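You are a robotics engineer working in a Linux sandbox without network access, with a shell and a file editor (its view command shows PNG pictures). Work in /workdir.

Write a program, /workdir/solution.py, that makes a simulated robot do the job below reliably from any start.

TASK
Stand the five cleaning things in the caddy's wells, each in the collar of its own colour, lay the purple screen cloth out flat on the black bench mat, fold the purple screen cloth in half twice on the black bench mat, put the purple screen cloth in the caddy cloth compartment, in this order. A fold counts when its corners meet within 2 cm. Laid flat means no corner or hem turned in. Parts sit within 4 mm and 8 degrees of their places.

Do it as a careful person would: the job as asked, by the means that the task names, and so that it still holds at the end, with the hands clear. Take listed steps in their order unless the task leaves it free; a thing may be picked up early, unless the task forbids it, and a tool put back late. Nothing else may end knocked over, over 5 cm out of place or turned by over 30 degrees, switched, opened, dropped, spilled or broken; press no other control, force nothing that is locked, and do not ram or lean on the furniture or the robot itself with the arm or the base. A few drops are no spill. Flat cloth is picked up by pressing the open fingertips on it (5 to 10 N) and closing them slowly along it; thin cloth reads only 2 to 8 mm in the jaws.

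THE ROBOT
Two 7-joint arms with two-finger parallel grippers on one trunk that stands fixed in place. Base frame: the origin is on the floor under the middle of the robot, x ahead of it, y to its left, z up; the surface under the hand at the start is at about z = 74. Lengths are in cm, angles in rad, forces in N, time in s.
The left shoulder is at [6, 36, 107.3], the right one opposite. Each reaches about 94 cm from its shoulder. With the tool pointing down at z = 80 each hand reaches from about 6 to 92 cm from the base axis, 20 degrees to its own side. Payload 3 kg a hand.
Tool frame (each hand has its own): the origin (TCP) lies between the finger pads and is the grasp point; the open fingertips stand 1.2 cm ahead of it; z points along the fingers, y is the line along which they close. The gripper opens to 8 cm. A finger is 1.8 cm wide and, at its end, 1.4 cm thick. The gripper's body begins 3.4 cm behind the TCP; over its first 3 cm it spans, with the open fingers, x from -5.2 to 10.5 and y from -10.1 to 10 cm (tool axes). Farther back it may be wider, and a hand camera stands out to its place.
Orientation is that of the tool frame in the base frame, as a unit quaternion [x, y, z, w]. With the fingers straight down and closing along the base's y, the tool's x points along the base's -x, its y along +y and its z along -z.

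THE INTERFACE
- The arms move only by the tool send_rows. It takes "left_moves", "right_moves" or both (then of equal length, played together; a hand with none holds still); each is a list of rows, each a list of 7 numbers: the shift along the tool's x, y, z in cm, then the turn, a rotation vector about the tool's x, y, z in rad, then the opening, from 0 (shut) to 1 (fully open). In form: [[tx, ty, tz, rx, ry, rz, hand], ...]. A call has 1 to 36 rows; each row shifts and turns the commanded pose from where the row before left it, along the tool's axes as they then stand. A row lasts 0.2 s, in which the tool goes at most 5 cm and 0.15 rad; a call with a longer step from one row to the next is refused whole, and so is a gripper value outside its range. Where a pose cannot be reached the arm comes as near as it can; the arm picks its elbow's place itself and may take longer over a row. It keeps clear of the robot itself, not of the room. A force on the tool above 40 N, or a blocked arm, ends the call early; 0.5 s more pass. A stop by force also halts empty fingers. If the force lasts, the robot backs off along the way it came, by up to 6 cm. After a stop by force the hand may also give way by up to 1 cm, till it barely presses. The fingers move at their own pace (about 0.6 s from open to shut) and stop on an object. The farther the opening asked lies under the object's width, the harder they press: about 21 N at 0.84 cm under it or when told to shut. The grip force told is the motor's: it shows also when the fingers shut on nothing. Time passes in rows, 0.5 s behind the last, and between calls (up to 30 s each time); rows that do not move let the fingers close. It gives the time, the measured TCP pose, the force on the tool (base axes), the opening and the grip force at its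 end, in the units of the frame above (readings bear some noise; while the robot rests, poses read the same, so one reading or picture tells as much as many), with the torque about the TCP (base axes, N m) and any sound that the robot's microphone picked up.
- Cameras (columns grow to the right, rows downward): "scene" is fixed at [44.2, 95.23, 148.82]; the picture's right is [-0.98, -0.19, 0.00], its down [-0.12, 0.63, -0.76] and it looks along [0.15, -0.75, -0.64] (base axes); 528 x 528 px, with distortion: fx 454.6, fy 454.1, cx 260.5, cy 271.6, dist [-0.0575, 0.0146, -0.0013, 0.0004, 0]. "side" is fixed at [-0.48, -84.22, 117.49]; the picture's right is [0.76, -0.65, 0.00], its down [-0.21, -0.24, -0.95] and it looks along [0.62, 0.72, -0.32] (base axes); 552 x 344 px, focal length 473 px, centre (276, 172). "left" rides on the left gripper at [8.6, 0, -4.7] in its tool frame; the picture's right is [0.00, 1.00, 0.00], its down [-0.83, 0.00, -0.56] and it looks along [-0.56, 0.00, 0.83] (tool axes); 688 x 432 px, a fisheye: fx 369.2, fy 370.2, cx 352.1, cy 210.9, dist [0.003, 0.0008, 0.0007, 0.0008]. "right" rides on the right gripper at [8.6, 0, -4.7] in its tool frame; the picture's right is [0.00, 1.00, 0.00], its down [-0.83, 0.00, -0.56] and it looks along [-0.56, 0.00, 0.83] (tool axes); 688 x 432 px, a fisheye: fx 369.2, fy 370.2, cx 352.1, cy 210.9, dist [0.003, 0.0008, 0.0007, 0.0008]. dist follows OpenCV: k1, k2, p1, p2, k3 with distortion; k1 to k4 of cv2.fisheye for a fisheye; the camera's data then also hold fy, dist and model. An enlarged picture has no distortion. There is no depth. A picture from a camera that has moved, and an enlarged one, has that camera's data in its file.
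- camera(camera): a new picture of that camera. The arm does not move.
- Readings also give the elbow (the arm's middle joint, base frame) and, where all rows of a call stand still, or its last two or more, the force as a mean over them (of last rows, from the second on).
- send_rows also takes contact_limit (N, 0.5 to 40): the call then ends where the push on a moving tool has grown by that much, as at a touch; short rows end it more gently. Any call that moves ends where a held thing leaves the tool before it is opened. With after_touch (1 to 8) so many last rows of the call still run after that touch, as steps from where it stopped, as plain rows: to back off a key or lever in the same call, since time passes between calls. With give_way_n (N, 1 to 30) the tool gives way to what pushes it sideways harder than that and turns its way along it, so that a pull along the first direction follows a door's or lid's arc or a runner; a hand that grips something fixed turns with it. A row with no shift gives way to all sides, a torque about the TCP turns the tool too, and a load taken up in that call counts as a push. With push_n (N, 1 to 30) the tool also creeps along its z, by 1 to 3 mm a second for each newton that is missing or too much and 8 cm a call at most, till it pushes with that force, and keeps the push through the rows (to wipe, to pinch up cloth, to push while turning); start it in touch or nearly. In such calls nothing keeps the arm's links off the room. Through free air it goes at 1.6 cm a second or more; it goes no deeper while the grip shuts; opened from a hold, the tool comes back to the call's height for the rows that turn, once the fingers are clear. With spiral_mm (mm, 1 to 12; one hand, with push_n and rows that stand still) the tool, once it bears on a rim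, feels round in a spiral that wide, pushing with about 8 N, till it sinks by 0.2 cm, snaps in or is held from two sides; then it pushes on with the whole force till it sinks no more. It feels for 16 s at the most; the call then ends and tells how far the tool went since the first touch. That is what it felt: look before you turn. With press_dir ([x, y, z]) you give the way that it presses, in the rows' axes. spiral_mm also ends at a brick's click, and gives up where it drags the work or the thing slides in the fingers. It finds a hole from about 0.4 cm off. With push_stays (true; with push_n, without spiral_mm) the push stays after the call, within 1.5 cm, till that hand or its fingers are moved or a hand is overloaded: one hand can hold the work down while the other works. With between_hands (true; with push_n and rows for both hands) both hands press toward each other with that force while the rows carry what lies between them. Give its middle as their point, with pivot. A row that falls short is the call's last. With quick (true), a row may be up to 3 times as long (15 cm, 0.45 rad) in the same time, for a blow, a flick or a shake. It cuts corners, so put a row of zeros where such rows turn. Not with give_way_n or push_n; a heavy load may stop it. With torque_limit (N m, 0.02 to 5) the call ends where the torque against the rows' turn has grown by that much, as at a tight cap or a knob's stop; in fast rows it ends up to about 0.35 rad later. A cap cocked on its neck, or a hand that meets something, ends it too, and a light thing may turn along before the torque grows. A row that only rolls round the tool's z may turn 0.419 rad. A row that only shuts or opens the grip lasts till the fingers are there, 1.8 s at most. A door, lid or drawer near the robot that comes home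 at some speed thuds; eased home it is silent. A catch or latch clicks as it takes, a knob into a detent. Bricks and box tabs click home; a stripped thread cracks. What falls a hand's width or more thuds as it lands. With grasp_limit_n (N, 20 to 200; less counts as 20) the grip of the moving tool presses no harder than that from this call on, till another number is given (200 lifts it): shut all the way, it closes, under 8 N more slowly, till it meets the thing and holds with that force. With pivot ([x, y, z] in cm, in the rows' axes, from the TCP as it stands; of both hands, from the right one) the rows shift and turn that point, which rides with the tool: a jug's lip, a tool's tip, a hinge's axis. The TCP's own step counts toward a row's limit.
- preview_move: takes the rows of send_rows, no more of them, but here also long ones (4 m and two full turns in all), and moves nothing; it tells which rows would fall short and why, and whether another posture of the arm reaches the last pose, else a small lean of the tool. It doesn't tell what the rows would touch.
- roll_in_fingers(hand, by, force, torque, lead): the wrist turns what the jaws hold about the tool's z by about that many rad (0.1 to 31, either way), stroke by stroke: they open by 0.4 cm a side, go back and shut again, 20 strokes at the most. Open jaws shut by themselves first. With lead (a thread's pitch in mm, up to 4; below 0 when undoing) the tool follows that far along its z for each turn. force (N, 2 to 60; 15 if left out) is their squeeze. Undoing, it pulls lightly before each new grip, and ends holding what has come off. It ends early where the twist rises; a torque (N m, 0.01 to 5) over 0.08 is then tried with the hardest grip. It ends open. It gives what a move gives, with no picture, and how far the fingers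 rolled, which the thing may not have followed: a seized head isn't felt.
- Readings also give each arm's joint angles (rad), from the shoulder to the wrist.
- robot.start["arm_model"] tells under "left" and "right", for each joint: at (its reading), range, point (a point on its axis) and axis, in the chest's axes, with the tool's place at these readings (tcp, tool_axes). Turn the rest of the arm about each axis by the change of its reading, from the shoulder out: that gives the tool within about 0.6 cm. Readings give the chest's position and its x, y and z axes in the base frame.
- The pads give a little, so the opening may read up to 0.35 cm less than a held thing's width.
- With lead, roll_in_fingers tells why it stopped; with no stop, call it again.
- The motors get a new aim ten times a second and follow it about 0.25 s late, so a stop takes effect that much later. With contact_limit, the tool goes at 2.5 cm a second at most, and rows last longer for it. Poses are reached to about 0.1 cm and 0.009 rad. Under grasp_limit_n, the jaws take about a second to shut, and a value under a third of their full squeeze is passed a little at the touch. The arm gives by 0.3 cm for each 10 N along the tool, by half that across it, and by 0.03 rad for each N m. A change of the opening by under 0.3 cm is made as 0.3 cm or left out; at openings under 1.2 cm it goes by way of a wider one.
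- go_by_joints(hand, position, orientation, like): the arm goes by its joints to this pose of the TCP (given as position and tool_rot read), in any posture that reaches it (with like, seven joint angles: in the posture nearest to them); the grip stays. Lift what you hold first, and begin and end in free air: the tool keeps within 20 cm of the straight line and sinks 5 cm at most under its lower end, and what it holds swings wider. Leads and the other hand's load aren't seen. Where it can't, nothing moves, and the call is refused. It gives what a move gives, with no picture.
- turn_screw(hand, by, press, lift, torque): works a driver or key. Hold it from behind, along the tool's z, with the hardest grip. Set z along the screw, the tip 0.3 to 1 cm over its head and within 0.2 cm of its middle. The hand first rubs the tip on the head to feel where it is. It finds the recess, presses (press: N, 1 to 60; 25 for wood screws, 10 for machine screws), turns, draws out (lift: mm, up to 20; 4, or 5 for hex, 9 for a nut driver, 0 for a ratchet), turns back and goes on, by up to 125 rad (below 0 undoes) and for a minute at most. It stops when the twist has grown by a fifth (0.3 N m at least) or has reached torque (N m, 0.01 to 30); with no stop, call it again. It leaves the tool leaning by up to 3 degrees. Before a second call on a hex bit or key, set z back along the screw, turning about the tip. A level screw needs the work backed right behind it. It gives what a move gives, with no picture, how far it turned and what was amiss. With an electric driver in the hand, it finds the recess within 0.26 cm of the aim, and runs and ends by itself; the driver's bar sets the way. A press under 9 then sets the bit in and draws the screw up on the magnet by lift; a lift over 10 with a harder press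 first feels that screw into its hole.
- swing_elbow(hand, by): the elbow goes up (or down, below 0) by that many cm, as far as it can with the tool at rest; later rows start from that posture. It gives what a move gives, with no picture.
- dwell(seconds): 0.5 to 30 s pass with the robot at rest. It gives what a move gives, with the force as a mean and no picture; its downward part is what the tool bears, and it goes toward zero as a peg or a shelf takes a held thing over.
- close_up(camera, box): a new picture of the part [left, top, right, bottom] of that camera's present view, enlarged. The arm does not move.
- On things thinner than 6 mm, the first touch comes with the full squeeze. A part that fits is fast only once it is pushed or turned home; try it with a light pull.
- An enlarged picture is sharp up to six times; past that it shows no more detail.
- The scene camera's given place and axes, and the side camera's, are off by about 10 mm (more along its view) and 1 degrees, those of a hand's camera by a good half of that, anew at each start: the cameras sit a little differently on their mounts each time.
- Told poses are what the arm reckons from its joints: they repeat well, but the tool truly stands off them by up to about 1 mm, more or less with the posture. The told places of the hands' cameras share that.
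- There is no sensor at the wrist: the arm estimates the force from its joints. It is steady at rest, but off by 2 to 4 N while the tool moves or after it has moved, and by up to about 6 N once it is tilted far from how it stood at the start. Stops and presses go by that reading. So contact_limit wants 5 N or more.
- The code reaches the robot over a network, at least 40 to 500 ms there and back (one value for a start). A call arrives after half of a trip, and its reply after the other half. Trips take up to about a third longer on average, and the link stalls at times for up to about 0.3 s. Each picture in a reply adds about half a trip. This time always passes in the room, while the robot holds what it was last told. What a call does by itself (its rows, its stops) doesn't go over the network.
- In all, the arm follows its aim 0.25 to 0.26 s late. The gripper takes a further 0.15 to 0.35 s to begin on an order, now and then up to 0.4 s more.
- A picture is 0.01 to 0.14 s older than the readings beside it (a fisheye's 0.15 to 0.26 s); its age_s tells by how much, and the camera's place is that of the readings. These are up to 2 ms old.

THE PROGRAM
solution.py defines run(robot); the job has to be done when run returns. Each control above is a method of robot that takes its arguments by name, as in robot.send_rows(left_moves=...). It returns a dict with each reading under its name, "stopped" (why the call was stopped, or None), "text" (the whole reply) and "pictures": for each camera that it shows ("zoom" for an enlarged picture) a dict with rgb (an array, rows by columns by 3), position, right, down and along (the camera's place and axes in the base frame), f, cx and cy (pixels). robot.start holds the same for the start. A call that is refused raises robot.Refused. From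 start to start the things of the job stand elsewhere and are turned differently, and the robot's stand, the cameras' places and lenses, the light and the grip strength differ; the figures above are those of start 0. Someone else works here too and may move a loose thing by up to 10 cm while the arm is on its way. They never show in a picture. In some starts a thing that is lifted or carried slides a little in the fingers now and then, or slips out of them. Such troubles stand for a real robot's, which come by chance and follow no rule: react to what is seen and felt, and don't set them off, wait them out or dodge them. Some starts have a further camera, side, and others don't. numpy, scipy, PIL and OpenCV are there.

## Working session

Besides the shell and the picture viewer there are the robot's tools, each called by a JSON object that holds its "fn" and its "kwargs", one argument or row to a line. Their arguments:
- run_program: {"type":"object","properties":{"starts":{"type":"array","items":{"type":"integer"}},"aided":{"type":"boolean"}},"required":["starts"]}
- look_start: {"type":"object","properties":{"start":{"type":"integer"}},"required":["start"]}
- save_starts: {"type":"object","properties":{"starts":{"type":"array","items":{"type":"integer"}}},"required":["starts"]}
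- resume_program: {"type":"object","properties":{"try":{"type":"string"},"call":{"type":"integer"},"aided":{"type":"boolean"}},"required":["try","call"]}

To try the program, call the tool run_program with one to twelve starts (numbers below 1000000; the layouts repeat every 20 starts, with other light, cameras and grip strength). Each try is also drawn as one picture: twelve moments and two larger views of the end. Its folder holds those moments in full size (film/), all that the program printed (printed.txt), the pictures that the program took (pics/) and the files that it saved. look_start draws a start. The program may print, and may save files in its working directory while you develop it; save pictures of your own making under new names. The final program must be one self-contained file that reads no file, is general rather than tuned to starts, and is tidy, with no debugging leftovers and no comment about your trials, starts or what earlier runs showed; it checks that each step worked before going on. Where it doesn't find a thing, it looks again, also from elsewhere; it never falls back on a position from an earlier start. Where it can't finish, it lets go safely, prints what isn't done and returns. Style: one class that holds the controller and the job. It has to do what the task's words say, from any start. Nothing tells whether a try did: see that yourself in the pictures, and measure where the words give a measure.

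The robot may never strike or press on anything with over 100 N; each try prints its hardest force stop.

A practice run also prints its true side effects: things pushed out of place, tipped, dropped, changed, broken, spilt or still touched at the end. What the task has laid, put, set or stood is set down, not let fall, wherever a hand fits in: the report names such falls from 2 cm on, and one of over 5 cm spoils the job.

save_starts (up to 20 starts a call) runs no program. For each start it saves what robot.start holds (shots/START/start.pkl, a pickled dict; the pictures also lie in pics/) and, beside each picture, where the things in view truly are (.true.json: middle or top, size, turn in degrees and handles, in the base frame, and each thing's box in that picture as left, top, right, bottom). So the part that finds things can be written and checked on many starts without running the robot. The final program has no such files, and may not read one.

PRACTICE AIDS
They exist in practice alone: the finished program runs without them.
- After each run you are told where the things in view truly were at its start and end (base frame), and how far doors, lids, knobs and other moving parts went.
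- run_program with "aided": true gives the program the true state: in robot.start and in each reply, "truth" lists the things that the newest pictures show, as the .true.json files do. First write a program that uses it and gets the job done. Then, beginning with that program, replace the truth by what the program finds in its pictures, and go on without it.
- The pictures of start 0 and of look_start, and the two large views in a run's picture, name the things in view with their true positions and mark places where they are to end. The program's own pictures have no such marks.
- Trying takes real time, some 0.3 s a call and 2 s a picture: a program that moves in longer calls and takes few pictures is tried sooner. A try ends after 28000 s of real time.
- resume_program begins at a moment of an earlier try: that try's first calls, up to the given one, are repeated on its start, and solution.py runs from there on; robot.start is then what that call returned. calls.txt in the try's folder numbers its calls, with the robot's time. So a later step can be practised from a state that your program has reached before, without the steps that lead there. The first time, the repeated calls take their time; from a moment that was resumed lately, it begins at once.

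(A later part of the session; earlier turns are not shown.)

```bash
cd /workdir; python3 -c "
import json,glob,pickle
for i in range(20):
    d={}
    for f in glob.glob(f'shots/{i}/pics/*.true.json'):
        t=json.load(open(f))
        t=t if isinstance(t,list) else t.get('things',t)
        for o in t: d[o['name']]=o
    s=pickle.load(open(f'shots/{i}/start.pkl','rb'))
    print('==',i,s['left_position'],s['right_position'],s['chest position'], list(s['pictures']))
    for k in sorted(d): print('   ',{a:b for a,b in d[k].items() if a!='box'})
"
```

```text
== 0 [50.08, 16.76, 108.07] [45.45, -29.15, 102.42] [0.0, -0.01, 107.29] ['scene', 'right', 'left', 'side']
    {'name': 'black bench mat', 'top': [66.5, -4.0, 74.0], 'size': [58.0, 45.5], 'yaw': -90.0}
    {'name': 'blue screen spray', 'centre': [46.2, -47.1, 79.5], 'size': [3.2, 3.2, 11.0], 'yaw': -112.0, 'tilt': 0, 'foot_top_z': [74.0, 85.0]}
    {'name': 'caddy cloth compartment', 'top': [62.6, 38.5, 74.5], 'size': [19.0, 19.4], 'yaw': 90.0}
    {'name': 'green polish jar', 'centre': [47.3, 32.2, 76.9], 'size': [3.8, 3.8, 5.8], 'yaw': 23.0, 'tilt': 0, 'foot_top_z': [74.0, 79.8]}
    {'name': 'orange dust blower', 'centre': [80.0, -42.7, 79.2], 'size': [3.4, 3.4, 10.4], 'yaw': -68.0, 'tilt': 0, 'foot_top_z': [74.0, 84.4]}
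    {'name': 'purple screen cloth', 'centre': [64.8, -40.8, 76.1], 'corners': [[56.8, -34.7, 76.5], [63.1, -48.9, 77.4], [69.6, -48.5, 74.9], [64.9, -31.8, 76.3]], 'top_z': 81.5, 'own_corners': [[56.8, -34.7, 76.5], [64.1, -39.6, 74.1], [70.8, -41.8, 74.1], [63.9, -32.5, 74.1]], 'lies_open': 0.19}
    {'name': 'red screen brush', 'centre': [45.6, 38.8, 78.5], 'size': [2.1, 2.1, 9.0], 'yaw': -114.0, 'tilt': 0, 'foot_top_z': [74.0, 83.0]}
    {'name': 'screen care caddy', 'centre': [65.2, 38.5, 75.5], 'size': [20.0, 25.6, 3.0], 'yaw': -90.0, 'tilt': 0, 'foot_top_z': [74.0, 77.0]}
    {'name': 'yellow swab tube', 'centre': [47.9, -37.4, 78.0], 'size': [2.3, 2.3, 8.0], 'yaw': 66.0, 'tilt': 0, 'foot_top_z': [74.0, 82.0]}
== 1 [61.04, 19.7, 110.34] [59.75, -30.18, 103.44] [0.01, 0.01, 107.31] ['scene', 'right', 'left', 'side']
    {'name': 'black bench mat', 'top': [71.5, -4.0, 74.0], 'size': [58.0, 45.5], 'yaw': -90.0}
    {'name': 'blue screen spray', 'centre': [52.9, -37.1, 79.5], 'size': [3.2, 3.2, 11.0], 'yaw': 47.0, 'tilt': 0, 'foot_top_z': [74.0, 85.0]}
    {'name': 'caddy cloth compartment', 'top': [67.6, 38.5, 74.5], 'size': [19.0, 19.4], 'yaw': 90.0}
    {'name': 'green polish jar', 'centre': [54.9, 53.0, 76.9], 'size': [3.8, 3.8, 5.8], 'yaw': -134.0, 'tilt': 0, 'foot_top_z': [74.0, 79.8]}
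    {'name': 'orange dust blower', 'centre': [78.0, -52.9, 79.2], 'size': [3.4, 3.4, 10.4], 'yaw': 18.0, 'tilt': 0, 'foot_top_z': [74.0, 84.4]}
    {'name': 'purple screen cloth', 'centre': [65.9, -50.5, 76.0], 'corners': [[61.6, -56.8, 77.9], [74.2, -56.3, 74.1], [70.2, -43.6, 74.1], [61.2, -40.0, 76.0]], 'top_z': 79.7, 'own_corners': [[61.2, -40.0, 76.0], [65.8, -48.4, 74.1], [73.6, -52.0, 74.1], [67.4, -43.0, 74.5]], 'lies_open': 0.21}
    {'name': 'red screen brush', 'centre': [52.3, 38.4, 78.5], 'size': [2.1, 2.1, 9.0], 'yaw': -95.0, 'tilt': 0, 'foot_top_z': [74.0, 83.0]}
    {'name': 'screen care caddy', 'centre': [70.2, 38.5, 75.5], 'size': [20.0, 25.6, 3.0], 'yaw': -90.0, 'tilt': 0, 'foot_top_z': [74.0, 77.0]}
    {'name': 'yellow swab tube', 'centre': [50.2, -42.6, 78.0], 'size': [2.3, 2.3, 8.0], 'yaw': 51.0, 'tilt': 0, 'foot_top_z': [74.0, 82.0]}
== 2 [65.86, 20.14, 102.61] [61.83, -28.75, 108.32] [-0.01, -0.02, 107.3] ['scene', 'right', 'left', 'side']
    {'name': 'black bench mat', 'top': [66.4, 1.0, 74.0], 'size': [58.0, 45.5], 'yaw': -90.0}
    {'name': 'blue screen spray', 'centre': [50.7, -37.6, 79.5], 'size': [3.2, 3.2, 11.0], 'yaw': -101.0, 'tilt': 0, 'foot_top_z': [74.0, 85.0]}
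    {'name': 'caddy cloth compartment', 'top': [62.6, 43.5, 74.5], 'size': [19.0, 19.4], 'yaw': 90.0}
    {'name': 'green polish jar', 'centre': [51.1, 57.5, 76.9], 'size': [3.8, 3.8, 5.8], 'yaw': -166.0, 'tilt': 0, 'foot_top_z': [74.0, 79.8]}
    {'name': 'orange dust blower', 'centre': [86.7, -31.6, 79.2], 'size': [3.4, 3.4, 10.4], 'yaw': -87.0, 'tilt': 0, 'foot_top_z': [74.0, 84.4]}
    {'name': 'purple screen cloth', 'centre': [60.8, -35.6, 76.1], 'corners': [[56.4, -44.2, 74.2], [66.1, -44.5, 75.2], [70.2, -30.6, 74.9], [55.7, -24.7, 75.7]], 'top_z': 80.2, 'own_corners': [[55.7, -24.7, 75.7], [60.4, -33.3, 74.1], [66.3, -41.8, 74.1], [66.5, -28.1, 74.2]], 'lies_open': 0.23}
    {'name': 'red screen brush', 'centre': [47.1, 37.7, 78.5], 'size': [2.1, 2.1, 9.0], 'yaw': -71.0, 'tilt': 0, 'foot_top_z': [74.0, 83.0]}
    {'name': 'screen care caddy', 'centre': [65.2, 43.5, 75.5], 'size': [20.0, 25.6, 3.0], 'yaw': -90.0, 'tilt': 0, 'foot_top_z': [74.0, 77.0]}
    {'name': 'yellow swab tube', 'centre': [52.6, -44.4, 78.0], 'size': [2.3, 2.3, 8.0], 'yaw': 46.0, 'tilt': 0, 'foot_top_z': [74.0, 82.0]}
== 3 [45.43, 30.71, 102.61] [49.32, -18.05, 98.37] [0.01, -0.0, 107.32] ['scene', 'right', 'left', 'side']
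    {'name': 'black bench mat', 'top': [71.4, 11.0, 74.0], 'size': [58.0, 45.5], 'yaw': -90.0}
    {'name': 'blue screen spray', 'centre': [52.3, -22.3, 79.5], 'size': [3.2, 3.2, 11.0], 'yaw': 48.0, 'tilt': 0, 'foot_top_z': [74.0, 85.0]}
    {'name': 'caddy cloth compartment', 'top': [67.6, 53.5, 74.5], 'size': [19.0, 19.4], 'yaw': 90.0}
    {'name': 'green polish jar', 'centre': [53.0, 45.2, 76.9], 'size': [3.8, 3.8, 5.8], 'yaw': -123.0, 'tilt': 0, 'foot_top_z': [74.0, 79.8]}
    {'name': 'orange dust blower', 'centre': [80.6, -28.7, 79.2], 'size': [3.4, 3.4, 10.4], 'yaw': 29.0, 'tilt': 0, 'foot_top_z': [74.0, 84.4]}
    {'name': 'purple screen cloth', 'centre': [70.9, -33.5, 75.9], 'corners': [[65.9, -39.9, 77.4], [79.2, -38.6, 75.1], [76.1, -27.3, 78.2], [67.1, -23.6, 76.6]], 'top_z': 79.8, 'own_corners': [[67.1, -23.6, 76.6], [70.9, -31.4, 74.1], [77.2, -35.2, 74.1], [69.5, -25.7, 77.5]], 'lies_open': 0.21}
    {'name': 'red screen brush', 'centre': [54.4, 56.0, 78.5], 'size': [2.1, 2.1, 9.0], 'yaw': -82.0, 'tilt': 0, 'foot_top_z': [74.0, 83.0]}
    {'name': 'screen care caddy', 'centre': [70.2, 53.5, 75.5], 'size': [20.0, 25.6, 3.0], 'yaw': -90.0, 'tilt': 0, 'foot_top_z': [74.0, 77.0]}
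    {'name': 'yellow swab tube', 'centre': [55.7, -29.6, 78.0], 'size': [2.3, 2.3, 8.0], 'yaw': 136.0, 'tilt': 0, 'foot_top_z': [74.0, 82.0]}
== 4 [51.3, 22.26, 98.18] [60.87, -26.0, 104.02] [0.0, 0.0, 107.29] ['scene', 'right', 'left', 'side']
    {'name': 'black bench mat', 'top': [66.4, 1.0, 74.0], 'size': [58.0, 45.5], 'yaw': -90.0}
    {'name': 'blue screen spray', 'centre': [47.2, -37.8, 79.5], 'size': [3.2, 3.2, 11.0], 'yaw': 33.0, 'tilt': 0, 'foot_top_z': [74.0, 85.0]}
    {'name': 'caddy cloth compartment', 'top': [62.6, 43.5, 74.5], 'size': [19.0, 19.4], 'yaw': 90.0}
    {'name': 'green polish jar', 'centre': [47.4, 37.2, 76.9], 'size': [3.8, 3.8, 5.8], 'yaw': -100.0, 'tilt': 0, 'foot_top_z': [74.0, 79.8]}
    {'name': 'orange dust blower', 'centre': [91.5, -34.7, 79.2], 'size': [3.4, 3.4, 10.4], 'yaw': 56.0, 'tilt': 0, 'foot_top_z': [74.0, 84.4]}
    {'name': 'purple screen cloth', 'centre': [66.6, -43.5, 76.2], 'corners': [[64.6, -53.0, 75.6], [70.0, -53.4, 74.1], [68.7, -33.9, 74.2], [62.6, -32.7, 76.5]], 'top_z': 80.2, 'own_corners': [[62.6, -32.7, 76.5], [68.1, -41.2, 74.1], [72.1, -45.5, 74.2], [63.6, -36.0, 78.2]], 'lies_open': 0.18}
    {'name': 'red screen brush', 'centre': [49.3, 45.6, 78.5], 'size': [2.1, 2.1, 9.0], 'yaw': -85.0, 'tilt': 0, 'foot_top_z': [74.0, 83.0]}
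    {'name': 'screen care caddy', 'centre': [65.2, 43.5, 75.5], 'size': [20.0, 25.6, 3.0], 'yaw': -90.0, 'tilt': 0, 'foot_top_z': [74.0, 77.0]}
    {'name': 'yellow swab tube', 'centre': [44.9, -48.3, 78.0], 'size': [2.3, 2.3, 8.0], 'yaw': 116.0, 'tilt': 0, 'foot_top_z': [74.0, 82.0]}
== 5 [58.44, 4.17, 102.35] [45.59, -33.23, 99.68] [0.01, 0.0, 107.3] ['scene', 'right', 'left', 'side']
    {'name': 'black bench mat', 'top': [61.5, -9.0, 74.0], 'size': [58.0, 45.5], 'yaw': -90.0}
    {'name': 'blue screen spray', 'centre': [42.6, -49.8, 79.5], 'size': [3.2, 3.2, 11.0], 'yaw': 140.0, 'tilt': 0, 'foot_top_z': [74.0, 85.0]}
    {'name': 'caddy cloth compartment', 'top': [57.6, 33.5, 74.5], 'size': [19.0, 19.4], 'yaw': 90.0}
    {'name': 'green polish jar', 'centre': [41.0, 24.0, 76.9], 'size': [3.8, 3.8, 5.8], 'yaw': 14.0, 'tilt': 0, 'foot_top_z': [74.0, 79.8]}
    {'name': 'orange dust blower', 'centre': [79.8, -52.2, 79.2], 'size': [3.4, 3.4, 10.4], 'yaw': -153.0, 'tilt': 0, 'foot_top_z': [74.0, 84.4]}
    {'name': 'purple screen cloth', 'centre': [58.5, -49.2, 75.9], 'corners': [[52.9, -54.3, 75.2], [65.4, -57.3, 74.5], [65.9, -43.4, 74.9], [55.4, -37.4, 77.5]], 'top_z': 79.6, 'own_corners': [[55.4, -37.4, 77.5], [58.3, -46.9, 74.1], [64.1, -52.7, 74.2], [60.7, -40.8, 75.2]], 'lies_open': 0.23}
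    {'name': 'red screen brush', 'centre': [40.3, 33.4, 78.5], 'size': [2.1, 2.1, 9.0], 'yaw': -108.0, 'tilt': 0, 'foot_top_z': [74.0, 83.0]}
    {'name': 'screen care caddy', 'centre': [60.2, 33.5, 75.5], 'size': [20.0, 25.6, 3.0], 'yaw': -90.0, 'tilt': 0, 'foot_top_z': [74.0, 77.0]}
    {'name': 'yellow swab tube', 'centre': [48.1, -45.1, 78.0], 'size': [2.3, 2.3, 8.0], 'yaw': -30.0, 'tilt': 0, 'foot_top_z': [74.0, 82.0]}
== 6 [52.72, 13.81, 105.6] [42.39, -30.16, 103.77] [0.0, 0.01, 107.29] ['scene', 'right', 'left', 'side']
    {'name': 'black bench mat', 'top': [61.5, -4.0, 74.0], 'size': [58.0, 45.5], 'yaw': -90.0}
    {'name': 'blue screen spray', 'centre': [41.9, -36.0, 79.5], 'size': [3.2, 3.2, 11.0], 'yaw': -177.0, 'tilt': 0, 'foot_top_z': [74.0, 85.0]}
    {'name': 'caddy cloth compartment', 'top': [57.6, 38.5, 74.5], 'size': [19.0, 19.4], 'yaw': 90.0}
    {'name': 'green polish jar', 'centre': [38.6, 28.2, 76.9], 'size': [3.8, 3.8, 5.8], 'yaw': -177.0, 'tilt': 0, 'foot_top_z': [74.0, 79.8]}
    {'name': 'orange dust blower', 'centre': [89.0, -40.8, 79.2], 'size': [3.4, 3.4, 10.4], 'yaw': -153.0, 'tilt': 0, 'foot_top_z': [74.0, 84.4]}
    {'name': 'purple screen cloth', 'centre': [59.6, -49.7, 75.7], 'corners': [[55.0, -55.4, 76.0], [68.2, -53.8, 74.9], [65.4, -42.9, 74.7], [55.7, -39.7, 76.6]], 'top_z': 79.1, 'own_corners': [[55.7, -39.7, 76.6], [58.5, -48.1, 74.1], [64.8, -50.8, 74.1], [61.3, -42.2, 74.4]], 'lies_open': 0.22}
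    {'name': 'red screen brush', 'centre': [41.7, 42.8, 78.5], 'size': [2.1, 2.1, 9.0], 'yaw': -81.0, 'tilt': 0, 'foot_top_z': [74.0, 83.0]}
    {'name': 'screen care caddy', 'centre': [60.2, 38.5, 75.5], 'size': [20.0, 25.6, 3.0], 'yaw': -90.0, 'tilt': 0, 'foot_top_z': [74.0, 77.0]}
    {'name': 'yellow swab tube', 'centre': [40.5, -48.4, 78.0], 'size': [2.3, 2.3, 8.0], 'yaw': 146.0, 'tilt': 0, 'foot_top_z': [74.0, 82.0]}
== 7 [55.41, 16.58, 104.58] [53.61, -24.12, 102.52] [-0.0, 0.01, 107.3] ['scene', 'right', 'left', 'side']
    {'name': 'black bench mat', 'top': [66.4, 1.0, 74.0], 'size': [58.0, 45.5], 'yaw': -90.0}
    {'name': 'blue screen spray', 'centre': [49.1, -35.5, 79.5], 'size': [3.2, 3.2, 11.0], 'yaw': 11.0, 'tilt': 0, 'foot_top_z': [74.0, 85.0]}
    {'name': 'caddy cloth compartment', 'top': [62.6, 43.5, 74.5], 'size': [19.0, 19.4], 'yaw': 90.0}
    {'name': 'green polish jar', 'centre': [45.9, 50.3, 76.9], 'size': [3.8, 3.8, 5.8], 'yaw': 178.0, 'tilt': 0, 'foot_top_z': [74.0, 79.8]}
    {'name': 'orange dust blower', 'centre': [85.0, -34.5, 79.2], 'size': [3.4, 3.4, 10.4], 'yaw': -141.0, 'tilt': 0, 'foot_top_z': [74.0, 84.4]}
    {'name': 'purple screen cloth', 'centre': [60.2, -44.7, 76.0], 'corners': [[55.2, -34.9, 76.9], [56.9, -51.9, 75.4], [64.4, -54.5, 75.1], [60.6, -35.5, 74.1]], 'top_z': 80.9, 'own_corners': [[55.2, -34.9, 76.9], [61.2, -42.7, 74.1], [67.1, -46.8, 74.1], [60.3, -38.4, 76.3]], 'lies_open': 0.19}
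    {'name': 'red screen brush', 'centre': [47.2, 45.0, 78.5], 'size': [2.1, 2.1, 9.0], 'yaw': -73.0, 'tilt': 0, 'foot_top_z': [74.0, 83.0]}
    {'name': 'screen care caddy', 'centre': [65.2, 43.5, 75.5], 'size': [20.0, 25.6, 3.0], 'yaw': -90.0, 'tilt': 0, 'foot_top_z': [74.0, 77.0]}
    {'name': 'yellow swab tube', 'centre': [73.3, -47.1, 78.0], 'size': [2.3, 2.3, 8.0], 'yaw': -119.0, 'tilt': 0, 'foot_top_z': [74.0, 82.0]}
== 8 [49.69, 15.39, 108.74] [46.05, -29.17, 104.1] [-0.0, 0.0, 107.29] ['scene', 'right', 'left', 'side']
    {'name': 'black bench mat', 'top': [61.5, -4.0, 74.0], 'size': [58.0, 45.5], 'yaw': -90.0}
    {'name': 'blue screen spray', 'centre': [45.0, -40.4, 79.5], 'size': [3.2, 3.2, 11.0], 'yaw': 75.0, 'tilt': 0, 'foot_top_z': [74.0, 85.0]}
    {'name': 'caddy cloth compartment', 'top': [57.6, 38.5, 74.5], 'size': [19.0, 19.4], 'yaw': 90.0}
    {'name': 'green polish jar', 'centre': [48.6, 53.1, 76.9], 'size': [3.8, 3.8, 5.8], 'yaw': 142.0, 'tilt': 0, 'foot_top_z': [74.0, 79.8]}
    {'name': 'orange dust blower', 'centre': [71.6, -41.3, 79.2], 'size': [3.4, 3.4, 10.4], 'yaw': 130.0, 'tilt': 0, 'foot_top_z': [74.0, 84.4]}
    {'name': 'purple screen cloth', 'centre': [60.8, -41.1, 76.2], 'corners': [[52.2, -34.9, 76.1], [59.7, -49.3, 76.7], [68.4, -46.2, 74.8], [62.4, -32.0, 77.5]], 'top_z': 80.7, 'own_corners': [[52.2, -34.9, 76.1], [59.9, -39.4, 74.1], [68.0, -42.3, 74.1], [59.4, -32.7, 74.7]], 'lies_open': 0.2}
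    {'name': 'red screen brush', 'centre': [44.3, 36.8, 78.5], 'size': [2.1, 2.1, 9.0], 'yaw': -84.0, 'tilt': 0, 'foot_top_z': [74.0, 83.0]}
    {'name': 'screen care caddy', 'centre': [60.2, 38.5, 75.5], 'size': [20.0, 25.6, 3.0], 'yaw': -90.0, 'tilt': 0, 'foot_top_z': [74.0, 77.0]}
    {'name': 'yellow swab tube', 'centre': [40.5, -45.1, 78.0], 'size': [2.3, 2.3, 8.0], 'yaw': 85.0, 'tilt': 0, 'foot_top_z': [74.0, 82.0]}
== 9 [40.62, 6.11, 108.22] [47.59, -30.45, 102.36] [0.0, 0.0, 107.3] ['scene', 'right', 'left', 'side']
    {'name': 'black bench mat', 'top': [56.4, -9.0, 74.0], 'size': [58.0, 45.5], 'yaw': -90.0}
    {'name': 'blue screen spray', 'centre': [36.8, -44.6, 79.5], 'size': [3.2, 3.2, 11.0], 'yaw': 125.0, 'tilt': 0, 'foot_top_z': [74.0, 85.0]}
    {'name': 'caddy cloth compartment', 'top': [52.6, 33.5, 74.5], 'size': [19.0, 19.4], 'yaw': 90.0}
    {'name': 'green polish jar', 'centre': [36.5, 42.0, 76.9], 'size': [3.8, 3.8, 5.8], 'yaw': 132.0, 'tilt': 0, 'foot_top_z': [74.0, 79.8]}
    {'name': 'orange dust blower', 'centre': [70.1, -44.0, 79.2], 'size': [3.4, 3.4, 10.4], 'yaw': 25.0, 'tilt': 0, 'foot_top_z': [74.0, 84.4]}
    {'name': 'purple screen cloth', 'centre': [54.7, -46.4, 76.6], 'corners': [[47.6, -37.8, 75.5], [58.2, -56.8, 74.5], [59.2, -55.5, 74.4], [54.2, -37.5, 74.3]], 'top_z': 83.0, 'own_corners': [[47.6, -37.8, 75.5], [53.1, -46.2, 74.1], [62.5, -48.9, 74.2], [48.9, -40.2, 77.5]], 'lies_open': 0.16}
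    {'name': 'red screen brush', 'centre': [36.2, 27.3, 78.5], 'size': [2.1, 2.1, 9.0], 'yaw': -118.0, 'tilt': 0, 'foot_top_z': [74.0, 83.0]}
    {'name': 'yellow swab tube', 'centre': [37.6, -55.0, 78.0], 'size': [2.3, 2.3, 8.0], 'yaw': 137.0, 'tilt': 0, 'foot_top_z': [74.0, 82.0]}
== 10 [43.27, 28.86, 101.38] [61.71, -13.42, 108.04] [0.0, -0.0, 107.31] ['scene', 'right', 'left', 'side']
    {'name': 'black bench mat', 'top': [71.4, 11.0, 74.0], 'size': [58.0, 45.5], 'yaw': -90.0}
    {'name': 'blue screen spray', 'centre': [56.6, -24.3, 79.5], 'size': [3.2, 3.2, 11.0], 'yaw': -117.0, 'tilt': 0, 'foot_top_z': [74.0, 85.0]}
    {'name': 'caddy cloth compartment', 'top': [67.6, 53.5, 74.5], 'size': [19.0, 19.4], 'yaw': 90.0}
    {'name': 'green polish jar', 'centre': [49.4, 46.8, 76.9], 'size': [3.8, 3.8, 5.8], 'yaw': 10.0, 'tilt': 0, 'foot_top_z': [74.0, 79.8]}
    {'name': 'orange dust blower', 'centre': [80.7, -26.3, 79.2], 'size': [3.4, 3.4, 10.4], 'yaw': -57.0, 'tilt': 0, 'foot_top_z': [74.0, 84.4]}
    {'name': 'purple screen cloth', 'centre': [68.5, -34.3, 75.7], 'corners': [[63.8, -40.9, 76.2], [76.9, -43.9, 75.5], [76.0, -29.1, 75.8], [63.3, -23.6, 75.9]], 'top_z': 78.9, 'own_corners': [[63.3, -23.6, 75.9], [67.3, -31.1, 74.1], [77.2, -40.3, 74.1], [71.5, -26.5, 74.2]], 'lies_open': 0.25}
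    {'name': 'red screen brush', 'centre': [52.0, 57.4, 78.5], 'size': [2.1, 2.1, 9.0], 'yaw': -97.0, 'tilt': 0, 'foot_top_z': [74.0, 83.0]}
    {'name': 'yellow swab tube', 'centre': [58.4, -37.7, 78.0], 'size': [2.3, 2.3, 8.0], 'yaw': 145.0, 'tilt': 0, 'foot_top_z': [74.0, 82.0]}
== 11 [50.19, 15.86, 104.74] [57.56, -21.14, 105.83] [-0.01, 0.0, 107.3] ['scene', 'right', 'left', 'side']
    {'name': 'black bench mat', 'top': [66.4, 1.0, 74.0], 'size': [58.0, 45.5], 'yaw': -90.0}
    {'name': 'blue screen spray', 'centre': [51.3, -39.4, 79.5], 'size': [3.2, 3.2, 11.0], 'yaw': 42.0, 'tilt': 0, 'foot_top_z': [74.0, 85.0]}
    {'name': 'caddy cloth compartment', 'top': [62.6, 43.5, 74.5], 'size': [19.0, 19.4], 'yaw': 90.0}
    {'name': 'green polish jar', 'centre': [47.9, 49.7, 76.9], 'size': [3.8, 3.8, 5.8], 'yaw': 70.0, 'tilt': 0, 'foot_top_z': [74.0, 79.8]}
    {'name': 'orange dust blower', 'centre': [84.8, -34.6, 79.2], 'size': [3.4, 3.4, 10.4], 'yaw': 163.0, 'tilt': 0, 'foot_top_z': [74.0, 84.4]}
    {'name': 'purple screen cloth', 'centre': [61.3, -40.0, 75.9], 'corners': [[54.5, -30.9, 75.9], [57.0, -46.8, 74.2], [70.7, -42.4, 75.2], [68.3, -30.8, 74.7]], 'top_z': 79.8, 'own_corners': [[54.5, -30.9, 75.9], [61.8, -39.1, 74.1], [66.6, -44.5, 74.1], [64.1, -29.7, 74.1]], 'lies_open': 0.24}
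    {'name': 'red screen brush', 'centre': [46.5, 35.5, 78.5], 'size': [2.1, 2.1, 9.0], 'yaw': -110.0, 'tilt': 0, 'foot_top_z': [74.0, 83.0]}
    {'name': 'screen care caddy', 'centre': [65.2, 43.5, 75.5], 'size': [20.0, 25.6, 3.0], 'yaw': -90.0, 'tilt': 0, 'foot_top_z': [74.0, 77.0]}
    {'name': 'yellow swab tube', 'centre': [50.8, -32.0, 78.0], 'size': [2.3, 2.3, 8.0], 'yaw': 141.0, 'tilt': 0, 'foot_top_z': [74.0, 82.0]}
== 12 [55.75, 29.83, 105.69] [55.18, -28.04, 107.42] [0.0, 0.04, 107.31] ['scene', 'right', 'left', 'side']
    {'name': 'black bench mat', 'top': [71.4, 6.0, 74.0], 'size': [58.0, 45.5], 'yaw': -90.0}
    {'name': 'blue screen spray', 'centre': [50.5, -32.3, 79.5], 'size': [3.2, 3.2, 11.0], 'yaw': -37.0, 'tilt': 0, 'foot_top_z': [74.0, 85.0]}
    {'name': 'caddy cloth compartment', 'top': [67.6, 48.5, 74.5], 'size': [19.0, 19.4], 'yaw': 90.0}
    {'name': 'green polish jar', 'centre': [52.8, 41.5, 76.9], 'size': [3.8, 3.8, 5.8], 'yaw': -129.0, 'tilt': 0, 'foot_top_z': [74.0, 79.8]}
    {'name': 'orange dust blower', 'centre': [83.8, -28.2, 79.2], 'size': [3.4, 3.4, 10.4], 'yaw': -92.0, 'tilt': 0, 'foot_top_z': [74.0, 84.4]}
    {'name': 'purple screen cloth', 'centre': [65.6, -31.5, 76.0], 'corners': [[56.4, -25.1, 76.9], [62.5, -38.3, 76.3], [77.1, -31.6, 76.0], [68.0, -22.5, 75.1]], 'top_z': 79.7, 'own_corners': [[56.4, -25.1, 76.9], [63.9, -29.8, 74.1], [72.9, -33.0, 74.9], [62.2, -26.1, 76.9]], 'lies_open': 0.24}
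    {'name': 'red screen brush', 'centre': [52.2, 50.2, 78.5], 'size': [2.1, 2.1, 9.0], 'yaw': -118.0, 'tilt': 0, 'foot_top_z': [74.0, 83.0]}
    {'name': 'screen care caddy', 'centre': [70.2, 48.5, 75.5], 'size': [20.0, 25.6, 3.0], 'yaw': -90.0, 'tilt': 0, 'foot_top_z': [74.0, 77.0]}
    {'name': 'yellow swab tube', 'centre': [53.7, -40.5, 78.0], 'size': [2.3, 2.3, 8.0], 'yaw': -47.0, 'tilt': 0, 'foot_top_z': [74.0, 82.0]}
== 13 [60.97, 16.59, 100.94] [42.58, -35.53, 106.87] [-0.01, -0.01, 107.3] ['scene', 'right', 'left', 'side']
    {'name': 'black bench mat', 'top': [66.5, -9.0, 74.0], 'size': [58.0, 45.5], 'yaw': -90.0}
    {'name': 'blue screen spray', 'centre': [52.1, -57.9, 79.5], 'size': [3.2, 3.2, 11.0], 'yaw': 126.0, 'tilt': 0, 'foot_top_z': [74.0, 85.0]}
    {'name': 'caddy cloth compartment', 'top': [62.6, 33.5, 74.5], 'size': [19.0, 19.4], 'yaw': 90.0}
    {'name': 'caddy leaflet', 'centre': [89.7, 44.0, 87.3], 'size': [42.0, 19.3, 26.5], 'yaw': -90.0, 'tilt': 0, 'foot_top_z': [74.0, 100.5]}
    {'name': 'green polish jar', 'centre': [45.4, 40.0, 76.9], 'size': [3.8, 3.8, 5.8], 'yaw': -111.0, 'tilt': 0, 'foot_top_z': [74.0, 79.8]}
    {'name': 'orange dust blower', 'centre': [88.9, -42.6, 79.2], 'size': [3.4, 3.4, 10.4], 'yaw': 137.0, 'tilt': 0, 'foot_top_z': [74.0, 84.4]}
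    {'name': 'purple screen cloth', 'centre': [68.0, -51.6, 75.6], 'corners': [[60.5, -41.6, 76.2], [65.8, -59.6, 75.9], [77.1, -56.8, 75.6], [74.3, -43.7, 75.3]], 'top_z': 78.6, 'own_corners': [[60.5, -41.6, 76.2], [65.9, -48.8, 74.1], [73.8, -53.1, 74.1], [68.6, -43.6, 74.1]], 'lies_open': 0.26}
    {'name': 'red screen brush', 'centre': [46.4, 24.9, 78.5], 'size': [2.1, 2.1, 9.0], 'yaw': -70.0, 'tilt': 0, 'foot_top_z': [74.0, 83.0]}
    {'name': 'screen care caddy', 'centre': [65.2, 33.5, 75.5], 'size': [20.0, 25.6, 3.0], 'yaw': -90.0, 'tilt': 0, 'foot_top_z': [74.0, 77.0]}
    {'name': 'yellow swab tube', 'centre': [47.2, -51.8, 78.0], 'size': [2.3, 2.3, 8.0], 'yaw': -130.0, 'tilt': 0, 'foot_top_z': [74.0, 82.0]}
== 14 [66.85, 19.23, 98.93] [60.07, -30.29, 104.35] [-0.01, 0.0, 107.3] ['scene', 'right', 'left', 'side']
    {'name': 'black bench mat', 'top': [66.4, 1.0, 74.0], 'size': [58.0, 45.5], 'yaw': -90.0}
    {'name': 'blue screen spray', 'centre': [44.0, -36.5, 79.5], 'size': [3.2, 3.2, 11.0], 'yaw': 14.0, 'tilt': 0, 'foot_top_z': [74.0, 85.0]}
    {'name': 'caddy cloth compartment', 'top': [62.6, 43.5, 74.5], 'size': [19.0, 19.4], 'yaw': 90.0}
    {'name': 'caddy leaflet', 'centre': [89.6, 54.0, 87.3], 'size': [42.0, 19.3, 26.5], 'yaw': -90.0, 'tilt': 0, 'foot_top_z': [74.0, 100.5]}
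    {'name': 'green polish jar', 'centre': [47.2, 34.6, 76.9], 'size': [3.8, 3.8, 5.8], 'yaw': 151.0, 'tilt': 0, 'foot_top_z': [74.0, 79.8]}
    {'name': 'orange dust blower', 'centre': [93.2, -43.1, 79.2], 'size': [3.4, 3.4, 10.4], 'yaw': 143.0, 'tilt': 0, 'foot_top_z': [74.0, 84.4]}
    {'name': 'purple screen cloth', 'centre': [63.8, -41.0, 76.2], 'corners': [[57.5, -31.9, 76.2], [61.9, -49.8, 76.7], [69.5, -49.5, 74.8], [62.8, -31.6, 74.1]], 'top_z': 83.7, 'own_corners': [[57.5, -31.9, 76.2], [63.8, -38.7, 74.1], [71.2, -40.7, 74.2], [61.8, -36.6, 76.4]], 'lies_open': 0.18}
    {'name': 'red screen brush', 'centre': [44.8, 45.5, 78.5], 'size': [2.1, 2.1, 9.0], 'yaw': -96.0, 'tilt': 0, 'foot_top_z': [74.0, 83.0]}
    {'name': 'screen care caddy', 'centre': [65.2, 43.5, 75.5], 'size': [20.0, 25.6, 3.0], 'yaw': -90.0, 'tilt': 0, 'foot_top_z': [74.0, 77.0]}
    {'name': 'yellow swab tube', 'centre': [51.2, -46.9, 78.0], 'size': [2.3, 2.3, 8.0], 'yaw': -176.0, 'tilt': 0, 'foot_top_z': [74.0, 82.0]}
== 15 [54.58, 20.99, 101.79] [59.54, -32.55, 100.31] [0.01, -0.02, 107.29] ['scene', 'right', 'left', 'side']
    {'name': 'black bench mat', 'top': [66.4, 1.0, 74.0], 'size': [58.0, 45.5], 'yaw': -90.0}
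    {'name': 'blue screen spray', 'centre': [75.5, -36.2, 79.5], 'size': [3.2, 3.2, 11.0], 'yaw': 130.0, 'tilt': 0, 'foot_top_z': [74.0, 85.0]}
    {'name': 'caddy cloth compartment', 'top': [62.6, 43.5, 74.5], 'size': [19.0, 19.4], 'yaw': 90.0}
    {'name': 'green polish jar', 'centre': [47.5, 37.1, 76.9], 'size': [3.8, 3.8, 5.8], 'yaw': -163.0, 'tilt': 0, 'foot_top_z': [74.0, 79.8]}
    {'name': 'orange dust blower', 'centre': [89.3, -34.6, 79.2], 'size': [3.4, 3.4, 10.4], 'yaw': -150.0, 'tilt': 0, 'foot_top_z': [74.0, 84.4]}
    {'name': 'purple screen cloth', 'centre': [61.3, -40.0, 75.9], 'corners': [[54.5, -30.9, 75.9], [57.0, -46.8, 74.2], [70.7, -42.4, 75.2], [68.3, -30.8, 74.7]], 'top_z': 79.8, 'own_corners': [[54.5, -30.9, 75.9], [61.8, -39.1, 74.1], [66.6, -44.5, 74.1], [64.1, -29.7, 74.1]], 'lies_open': 0.24}
    {'name': 'red screen brush', 'centre': [45.7, 45.2, 78.5], 'size': [2.1, 2.1, 9.0], 'yaw': -100.0, 'tilt': 0, 'foot_top_z': [74.0, 83.0]}
    {'name': 'screen care caddy', 'centre': [65.2, 43.5, 75.5], 'size': [20.0, 25.6, 3.0], 'yaw': -90.0, 'tilt': 0, 'foot_top_z': [74.0, 77.0]}
    {'name': 'yellow swab tube', 'centre': [48.0, -35.8, 78.0], 'size': [2.3, 2.3, 8.0], 'yaw': -91.0, 'tilt': 0, 'foot_top_z': [74.0, 82.0]}
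== 16 [55.02, 16.56, 100.16] [57.68, -21.81, 103.29] [-0.01, -0.01, 107.3] ['scene', 'right', 'left', 'side']
    {'name': 'black bench mat', 'top': [66.4, 1.0, 74.0], 'size': [58.0, 45.5], 'yaw': -90.0}
    {'name': 'blue screen spray', 'centre': [49.0, -44.2, 79.5], 'size': [3.2, 3.2, 11.0], 'yaw': 11.0, 'tilt': 0, 'foot_top_z': [74.0, 85.0]}
    {'name': 'caddy cloth compartment', 'top': [62.6, 43.5, 74.5], 'size': [19.0, 19.4], 'yaw': 90.0}
    {'name': 'green polish jar', 'centre': [47.5, 56.6, 76.9], 'size': [3.8, 3.8, 5.8], 'yaw': 54.0, 'tilt': 0, 'foot_top_z': [74.0, 79.8]}
    {'name': 'orange dust blower', 'centre': [83.3, -42.2, 79.2], 'size': [3.4, 3.4, 10.4], 'yaw': 60.0, 'tilt': 0, 'foot_top_z': [74.0, 84.4]}
    {'name': 'purple screen cloth', 'centre': [61.5, -43.7, 75.9], 'corners': [[55.4, -34.0, 76.0], [60.1, -51.5, 75.8], [71.6, -48.1, 75.0], [64.2, -35.4, 78.3]], 'top_z': 79.3, 'own_corners': [[55.4, -34.0, 76.0], [62.1, -41.3, 74.1], [70.2, -45.8, 74.1], [59.0, -36.4, 78.3]], 'lies_open': 0.22}
    {'name': 'red screen brush', 'centre': [47.2, 42.1, 78.5], 'size': [2.1, 2.1, 9.0], 'yaw': -93.0, 'tilt': 0, 'foot_top_z': [74.0, 83.0]}
    {'name': 'screen care caddy', 'centre': [65.2, 43.5, 75.5], 'size': [20.0, 25.6, 3.0], 'yaw': -90.0, 'tilt': 0, 'foot_top_z': [74.0, 77.0]}
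    {'name': 'yellow swab tube', 'centre': [50.1, -31.9, 78.0], 'size': [2.3, 2.3, 8.0], 'yaw': 110.0, 'tilt': 0, 'foot_top_z': [74.0, 82.0]}
== 17 [62.94, 20.47, 105.22] [53.51, -27.51, 106.19] [-0.0, 0.0, 107.29] ['scene', 'right', 'left', 'side']
    {'name': 'black bench mat', 'top': [61.5, -4.0, 74.0], 'size': [58.0, 45.5], 'yaw': -90.0}
    {'name': 'blue screen spray', 'centre': [41.1, -38.7, 79.5], 'size': [3.2, 3.2, 11.0], 'yaw': 53.0, 'tilt': 0, 'foot_top_z': [74.0, 85.0]}
    {'name': 'caddy cloth compartment', 'top': [57.6, 38.5, 74.5], 'size': [19.0, 19.4], 'yaw': 90.0}
    {'name': 'caddy leaflet', 'centre': [84.5, 48.4, 87.3], 'size': [42.0, 19.3, 26.5], 'yaw': -90.0, 'tilt': 0, 'foot_top_z': [74.0, 100.5]}
    {'name': 'green polish jar', 'centre': [39.4, 31.1, 76.9], 'size': [3.8, 3.8, 5.8], 'yaw': -62.0, 'tilt': 0, 'foot_top_z': [74.0, 79.8]}
    {'name': 'orange dust blower', 'centre': [81.7, -39.7, 79.2], 'size': [3.4, 3.4, 10.4], 'yaw': -12.0, 'tilt': 0, 'foot_top_z': [74.0, 84.4]}
    {'name': 'purple screen cloth', 'centre': [56.3, -45.0, 75.9], 'corners': [[49.5, -35.9, 75.9], [52.0, -51.8, 74.2], [65.7, -47.4, 75.2], [63.3, -35.8, 74.7]], 'top_z': 79.8, 'own_corners': [[49.5, -35.9, 75.9], [56.8, -44.1, 74.1], [61.6, -49.5, 74.1], [59.2, -34.7, 74.1]], 'lies_open': 0.24}
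    {'name': 'red screen brush', 'centre': [41.9, 37.4, 78.5], 'size': [2.1, 2.1, 9.0], 'yaw': -89.0, 'tilt': 0, 'foot_top_z': [74.0, 83.0]}
    {'name': 'screen care caddy', 'centre': [60.2, 38.5, 75.5], 'size': [20.0, 25.6, 3.0], 'yaw': -90.0, 'tilt': 0, 'foot_top_z': [74.0, 77.0]}
    {'name': 'yellow swab tube', 'centre': [41.1, -47.2, 78.0], 'size': [2.3, 2.3, 8.0], 'yaw': -172.0, 'tilt': 0, 'foot_top_z': [74.0, 82.0]}
== 18 [62.74, 28.26, 102.49] [57.95, -35.54, 103.97] [0.01, 0.01, 107.31] ['scene', 'right', 'left', 'side']
    {'name': 'black bench mat', 'top': [66.4, 1.0, 74.0], 'size': [58.0, 45.5], 'yaw': -90.0}
    {'name': 'blue screen spray', 'centre': [47.9, -47.0, 79.5], 'size': [3.2, 3.2, 11.0], 'yaw': 46.0, 'tilt': 0, 'foot_top_z': [74.0, 85.0]}
    {'name': 'caddy cloth compartment', 'top': [62.6, 43.5, 74.5], 'size': [19.0, 19.4], 'yaw': 90.0}
    {'name': 'caddy leaflet', 'centre': [89.6, 54.0, 87.3], 'size': [42.0, 19.3, 26.5], 'yaw': -90.0, 'tilt': 0, 'foot_top_z': [74.0, 100.5]}
    {'name': 'green polish jar', 'centre': [46.8, 52.2, 76.9], 'size': [3.8, 3.8, 5.8], 'yaw': 130.0, 'tilt': 0, 'foot_top_z': [74.0, 79.8]}
    {'name': 'orange dust blower', 'centre': [83.5, -38.0, 79.2], 'size': [3.4, 3.4, 10.4], 'yaw': 66.0, 'tilt': 0, 'foot_top_z': [74.0, 84.4]}
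    {'name': 'purple screen cloth', 'centre': [64.1, -41.5, 76.1], 'corners': [[60.2, -49.2, 74.6], [71.9, -49.8, 74.1], [67.0, -31.7, 74.4], [61.7, -30.0, 76.5]], 'top_z': 80.8, 'own_corners': [[61.7, -30.0, 76.5], [65.4, -39.0, 74.0], [72.5, -45.5, 74.1], [61.6, -35.9, 77.3]], 'lies_open': 0.2}
    {'name': 'red screen brush', 'centre': [48.8, 37.8, 78.5], 'size': [2.1, 2.1, 9.0], 'yaw': -72.0, 'tilt': 0, 'foot_top_z': [74.0, 83.0]}
    {'name': 'screen care caddy', 'centre': [65.2, 43.5, 75.5], 'size': [20.0, 25.6, 3.0], 'yaw': -90.0, 'tilt': 0, 'foot_top_z': [74.0, 77.0]}
    {'name': 'yellow swab tube', 'centre': [46.8, -39.4, 78.0], 'size': [2.3, 2.3, 8.0], 'yaw': 26.0, 'tilt': 0, 'foot_top_z': [74.0, 82.0]}
== 19 [60.14, 30.24, 99.27] [56.43, -20.87, 106.69] [-0.0, 0.02, 107.33] ['scene', 'right', 'left', 'side']
    {'name': 'black bench mat', 'top': [71.4, 6.0, 74.0], 'size': [58.0, 45.5], 'yaw': -90.0}
    {'name': 'blue screen spray', 'centre': [50.8, -35.7, 79.5], 'size': [3.2, 3.2, 11.0], 'yaw': 96.0, 'tilt': 0, 'foot_top_z': [74.0, 85.0]}
    {'name': 'caddy cloth compartment', 'top': [67.6, 48.5, 74.5], 'size': [19.0, 19.4], 'yaw': 90.0}
    {'name': 'green polish jar', 'centre': [52.4, 39.7, 76.9], 'size': [3.8, 3.8, 5.8], 'yaw': 94.0, 'tilt': 0, 'foot_top_z': [74.0, 79.8]}
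    {'name': 'orange dust blower', 'centre': [79.1, -29.4, 79.2], 'size': [3.4, 3.4, 10.4], 'yaw': 10.0, 'tilt': 0, 'foot_top_z': [74.0, 84.4]}
    {'name': 'purple screen cloth', 'centre': [70.5, -37.7, 75.8], 'corners': [[64.3, -42.9, 75.7], [73.0, -48.3, 74.1], [78.7, -33.0, 74.9], [68.2, -26.2, 77.4]], 'top_z': 79.3, 'own_corners': [[68.2, -26.2, 77.4], [70.5, -35.1, 74.1], [76.0, -45.3, 74.1], [75.6, -30.0, 74.5]], 'lies_open': 0.24}
    {'name': 'red screen brush', 'centre': [52.4, 51.0, 78.5], 'size': [2.1, 2.1, 9.0], 'yaw': -96.0, 'tilt': 0, 'foot_top_z': [74.0, 83.0]}
    {'name': 'screen care caddy', 'centre': [70.2, 48.5, 75.5], 'size': [20.0, 25.6, 3.0], 'yaw': -90.0, 'tilt': 0, 'foot_top_z': [74.0, 77.0]}
    {'name': 'yellow swab tube', 'centre': [55.8, -31.6, 78.0], 'size': [2.3, 2.3, 8.0], 'yaw': -172.0, 'tilt': 0, 'foot_top_z': [74.0, 82.0]}
```

```bash
cd /workdir; mkdir -p v; cat > tools.py <<'EOF'
import numpy as np, cv2, pickle, json, glob
from PIL import Image
def sheet(ims, cols, out, scale=1.0, labels=None):
    ims=[cv2.resize(np.asarray(i),None,fx=scale,fy=scale,interpolation=cv2.INTER_AREA if scale<1 else cv2.INTER_CUBIC) for i in ims]
    h=max(i.shape[0] for i in ims); w=max(i.shape[1] for i in ims)
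    rows=(len(ims)+cols-1)//cols
    S=np.zeros((rows*h,cols*w,3),np.uint8)
    for k,i in enumerate(ims):
        if i.ndim==2: i=np.dstack([i]*3)
        i=np.ascontiguousarray(i[...,:3])
        if labels: cv2.putText(i,str(labels[k]),(4,18),0,0.6,(255,255,0),2)
        S[k//cols*h:k//cols*h+i.shape[0],k%cols*w:k%cols*w+i.shape[1]]=i
    Image.fromarray(S).save(out)
def st(i): return pickle.load(open(f'/workdir/shots/{i}/start.pkl','rb'))
EOF
python3 -c "
from tools import *
sheet([st(i)['pictures']['scene']['rgb'] for i in range(12)],4,'v/a.png',0.8,list(range(12)))
sheet([st(i)['pictures']['right']['rgb'] for i in range(12)],3,'v/b.png',0.8,list(range(12)))
sheet([st(i)['pictures']['left']['rgb'] for i in range(12)],3,'v/c.png',0.8,list(range(12)))
"
```

```text
(no output)
```

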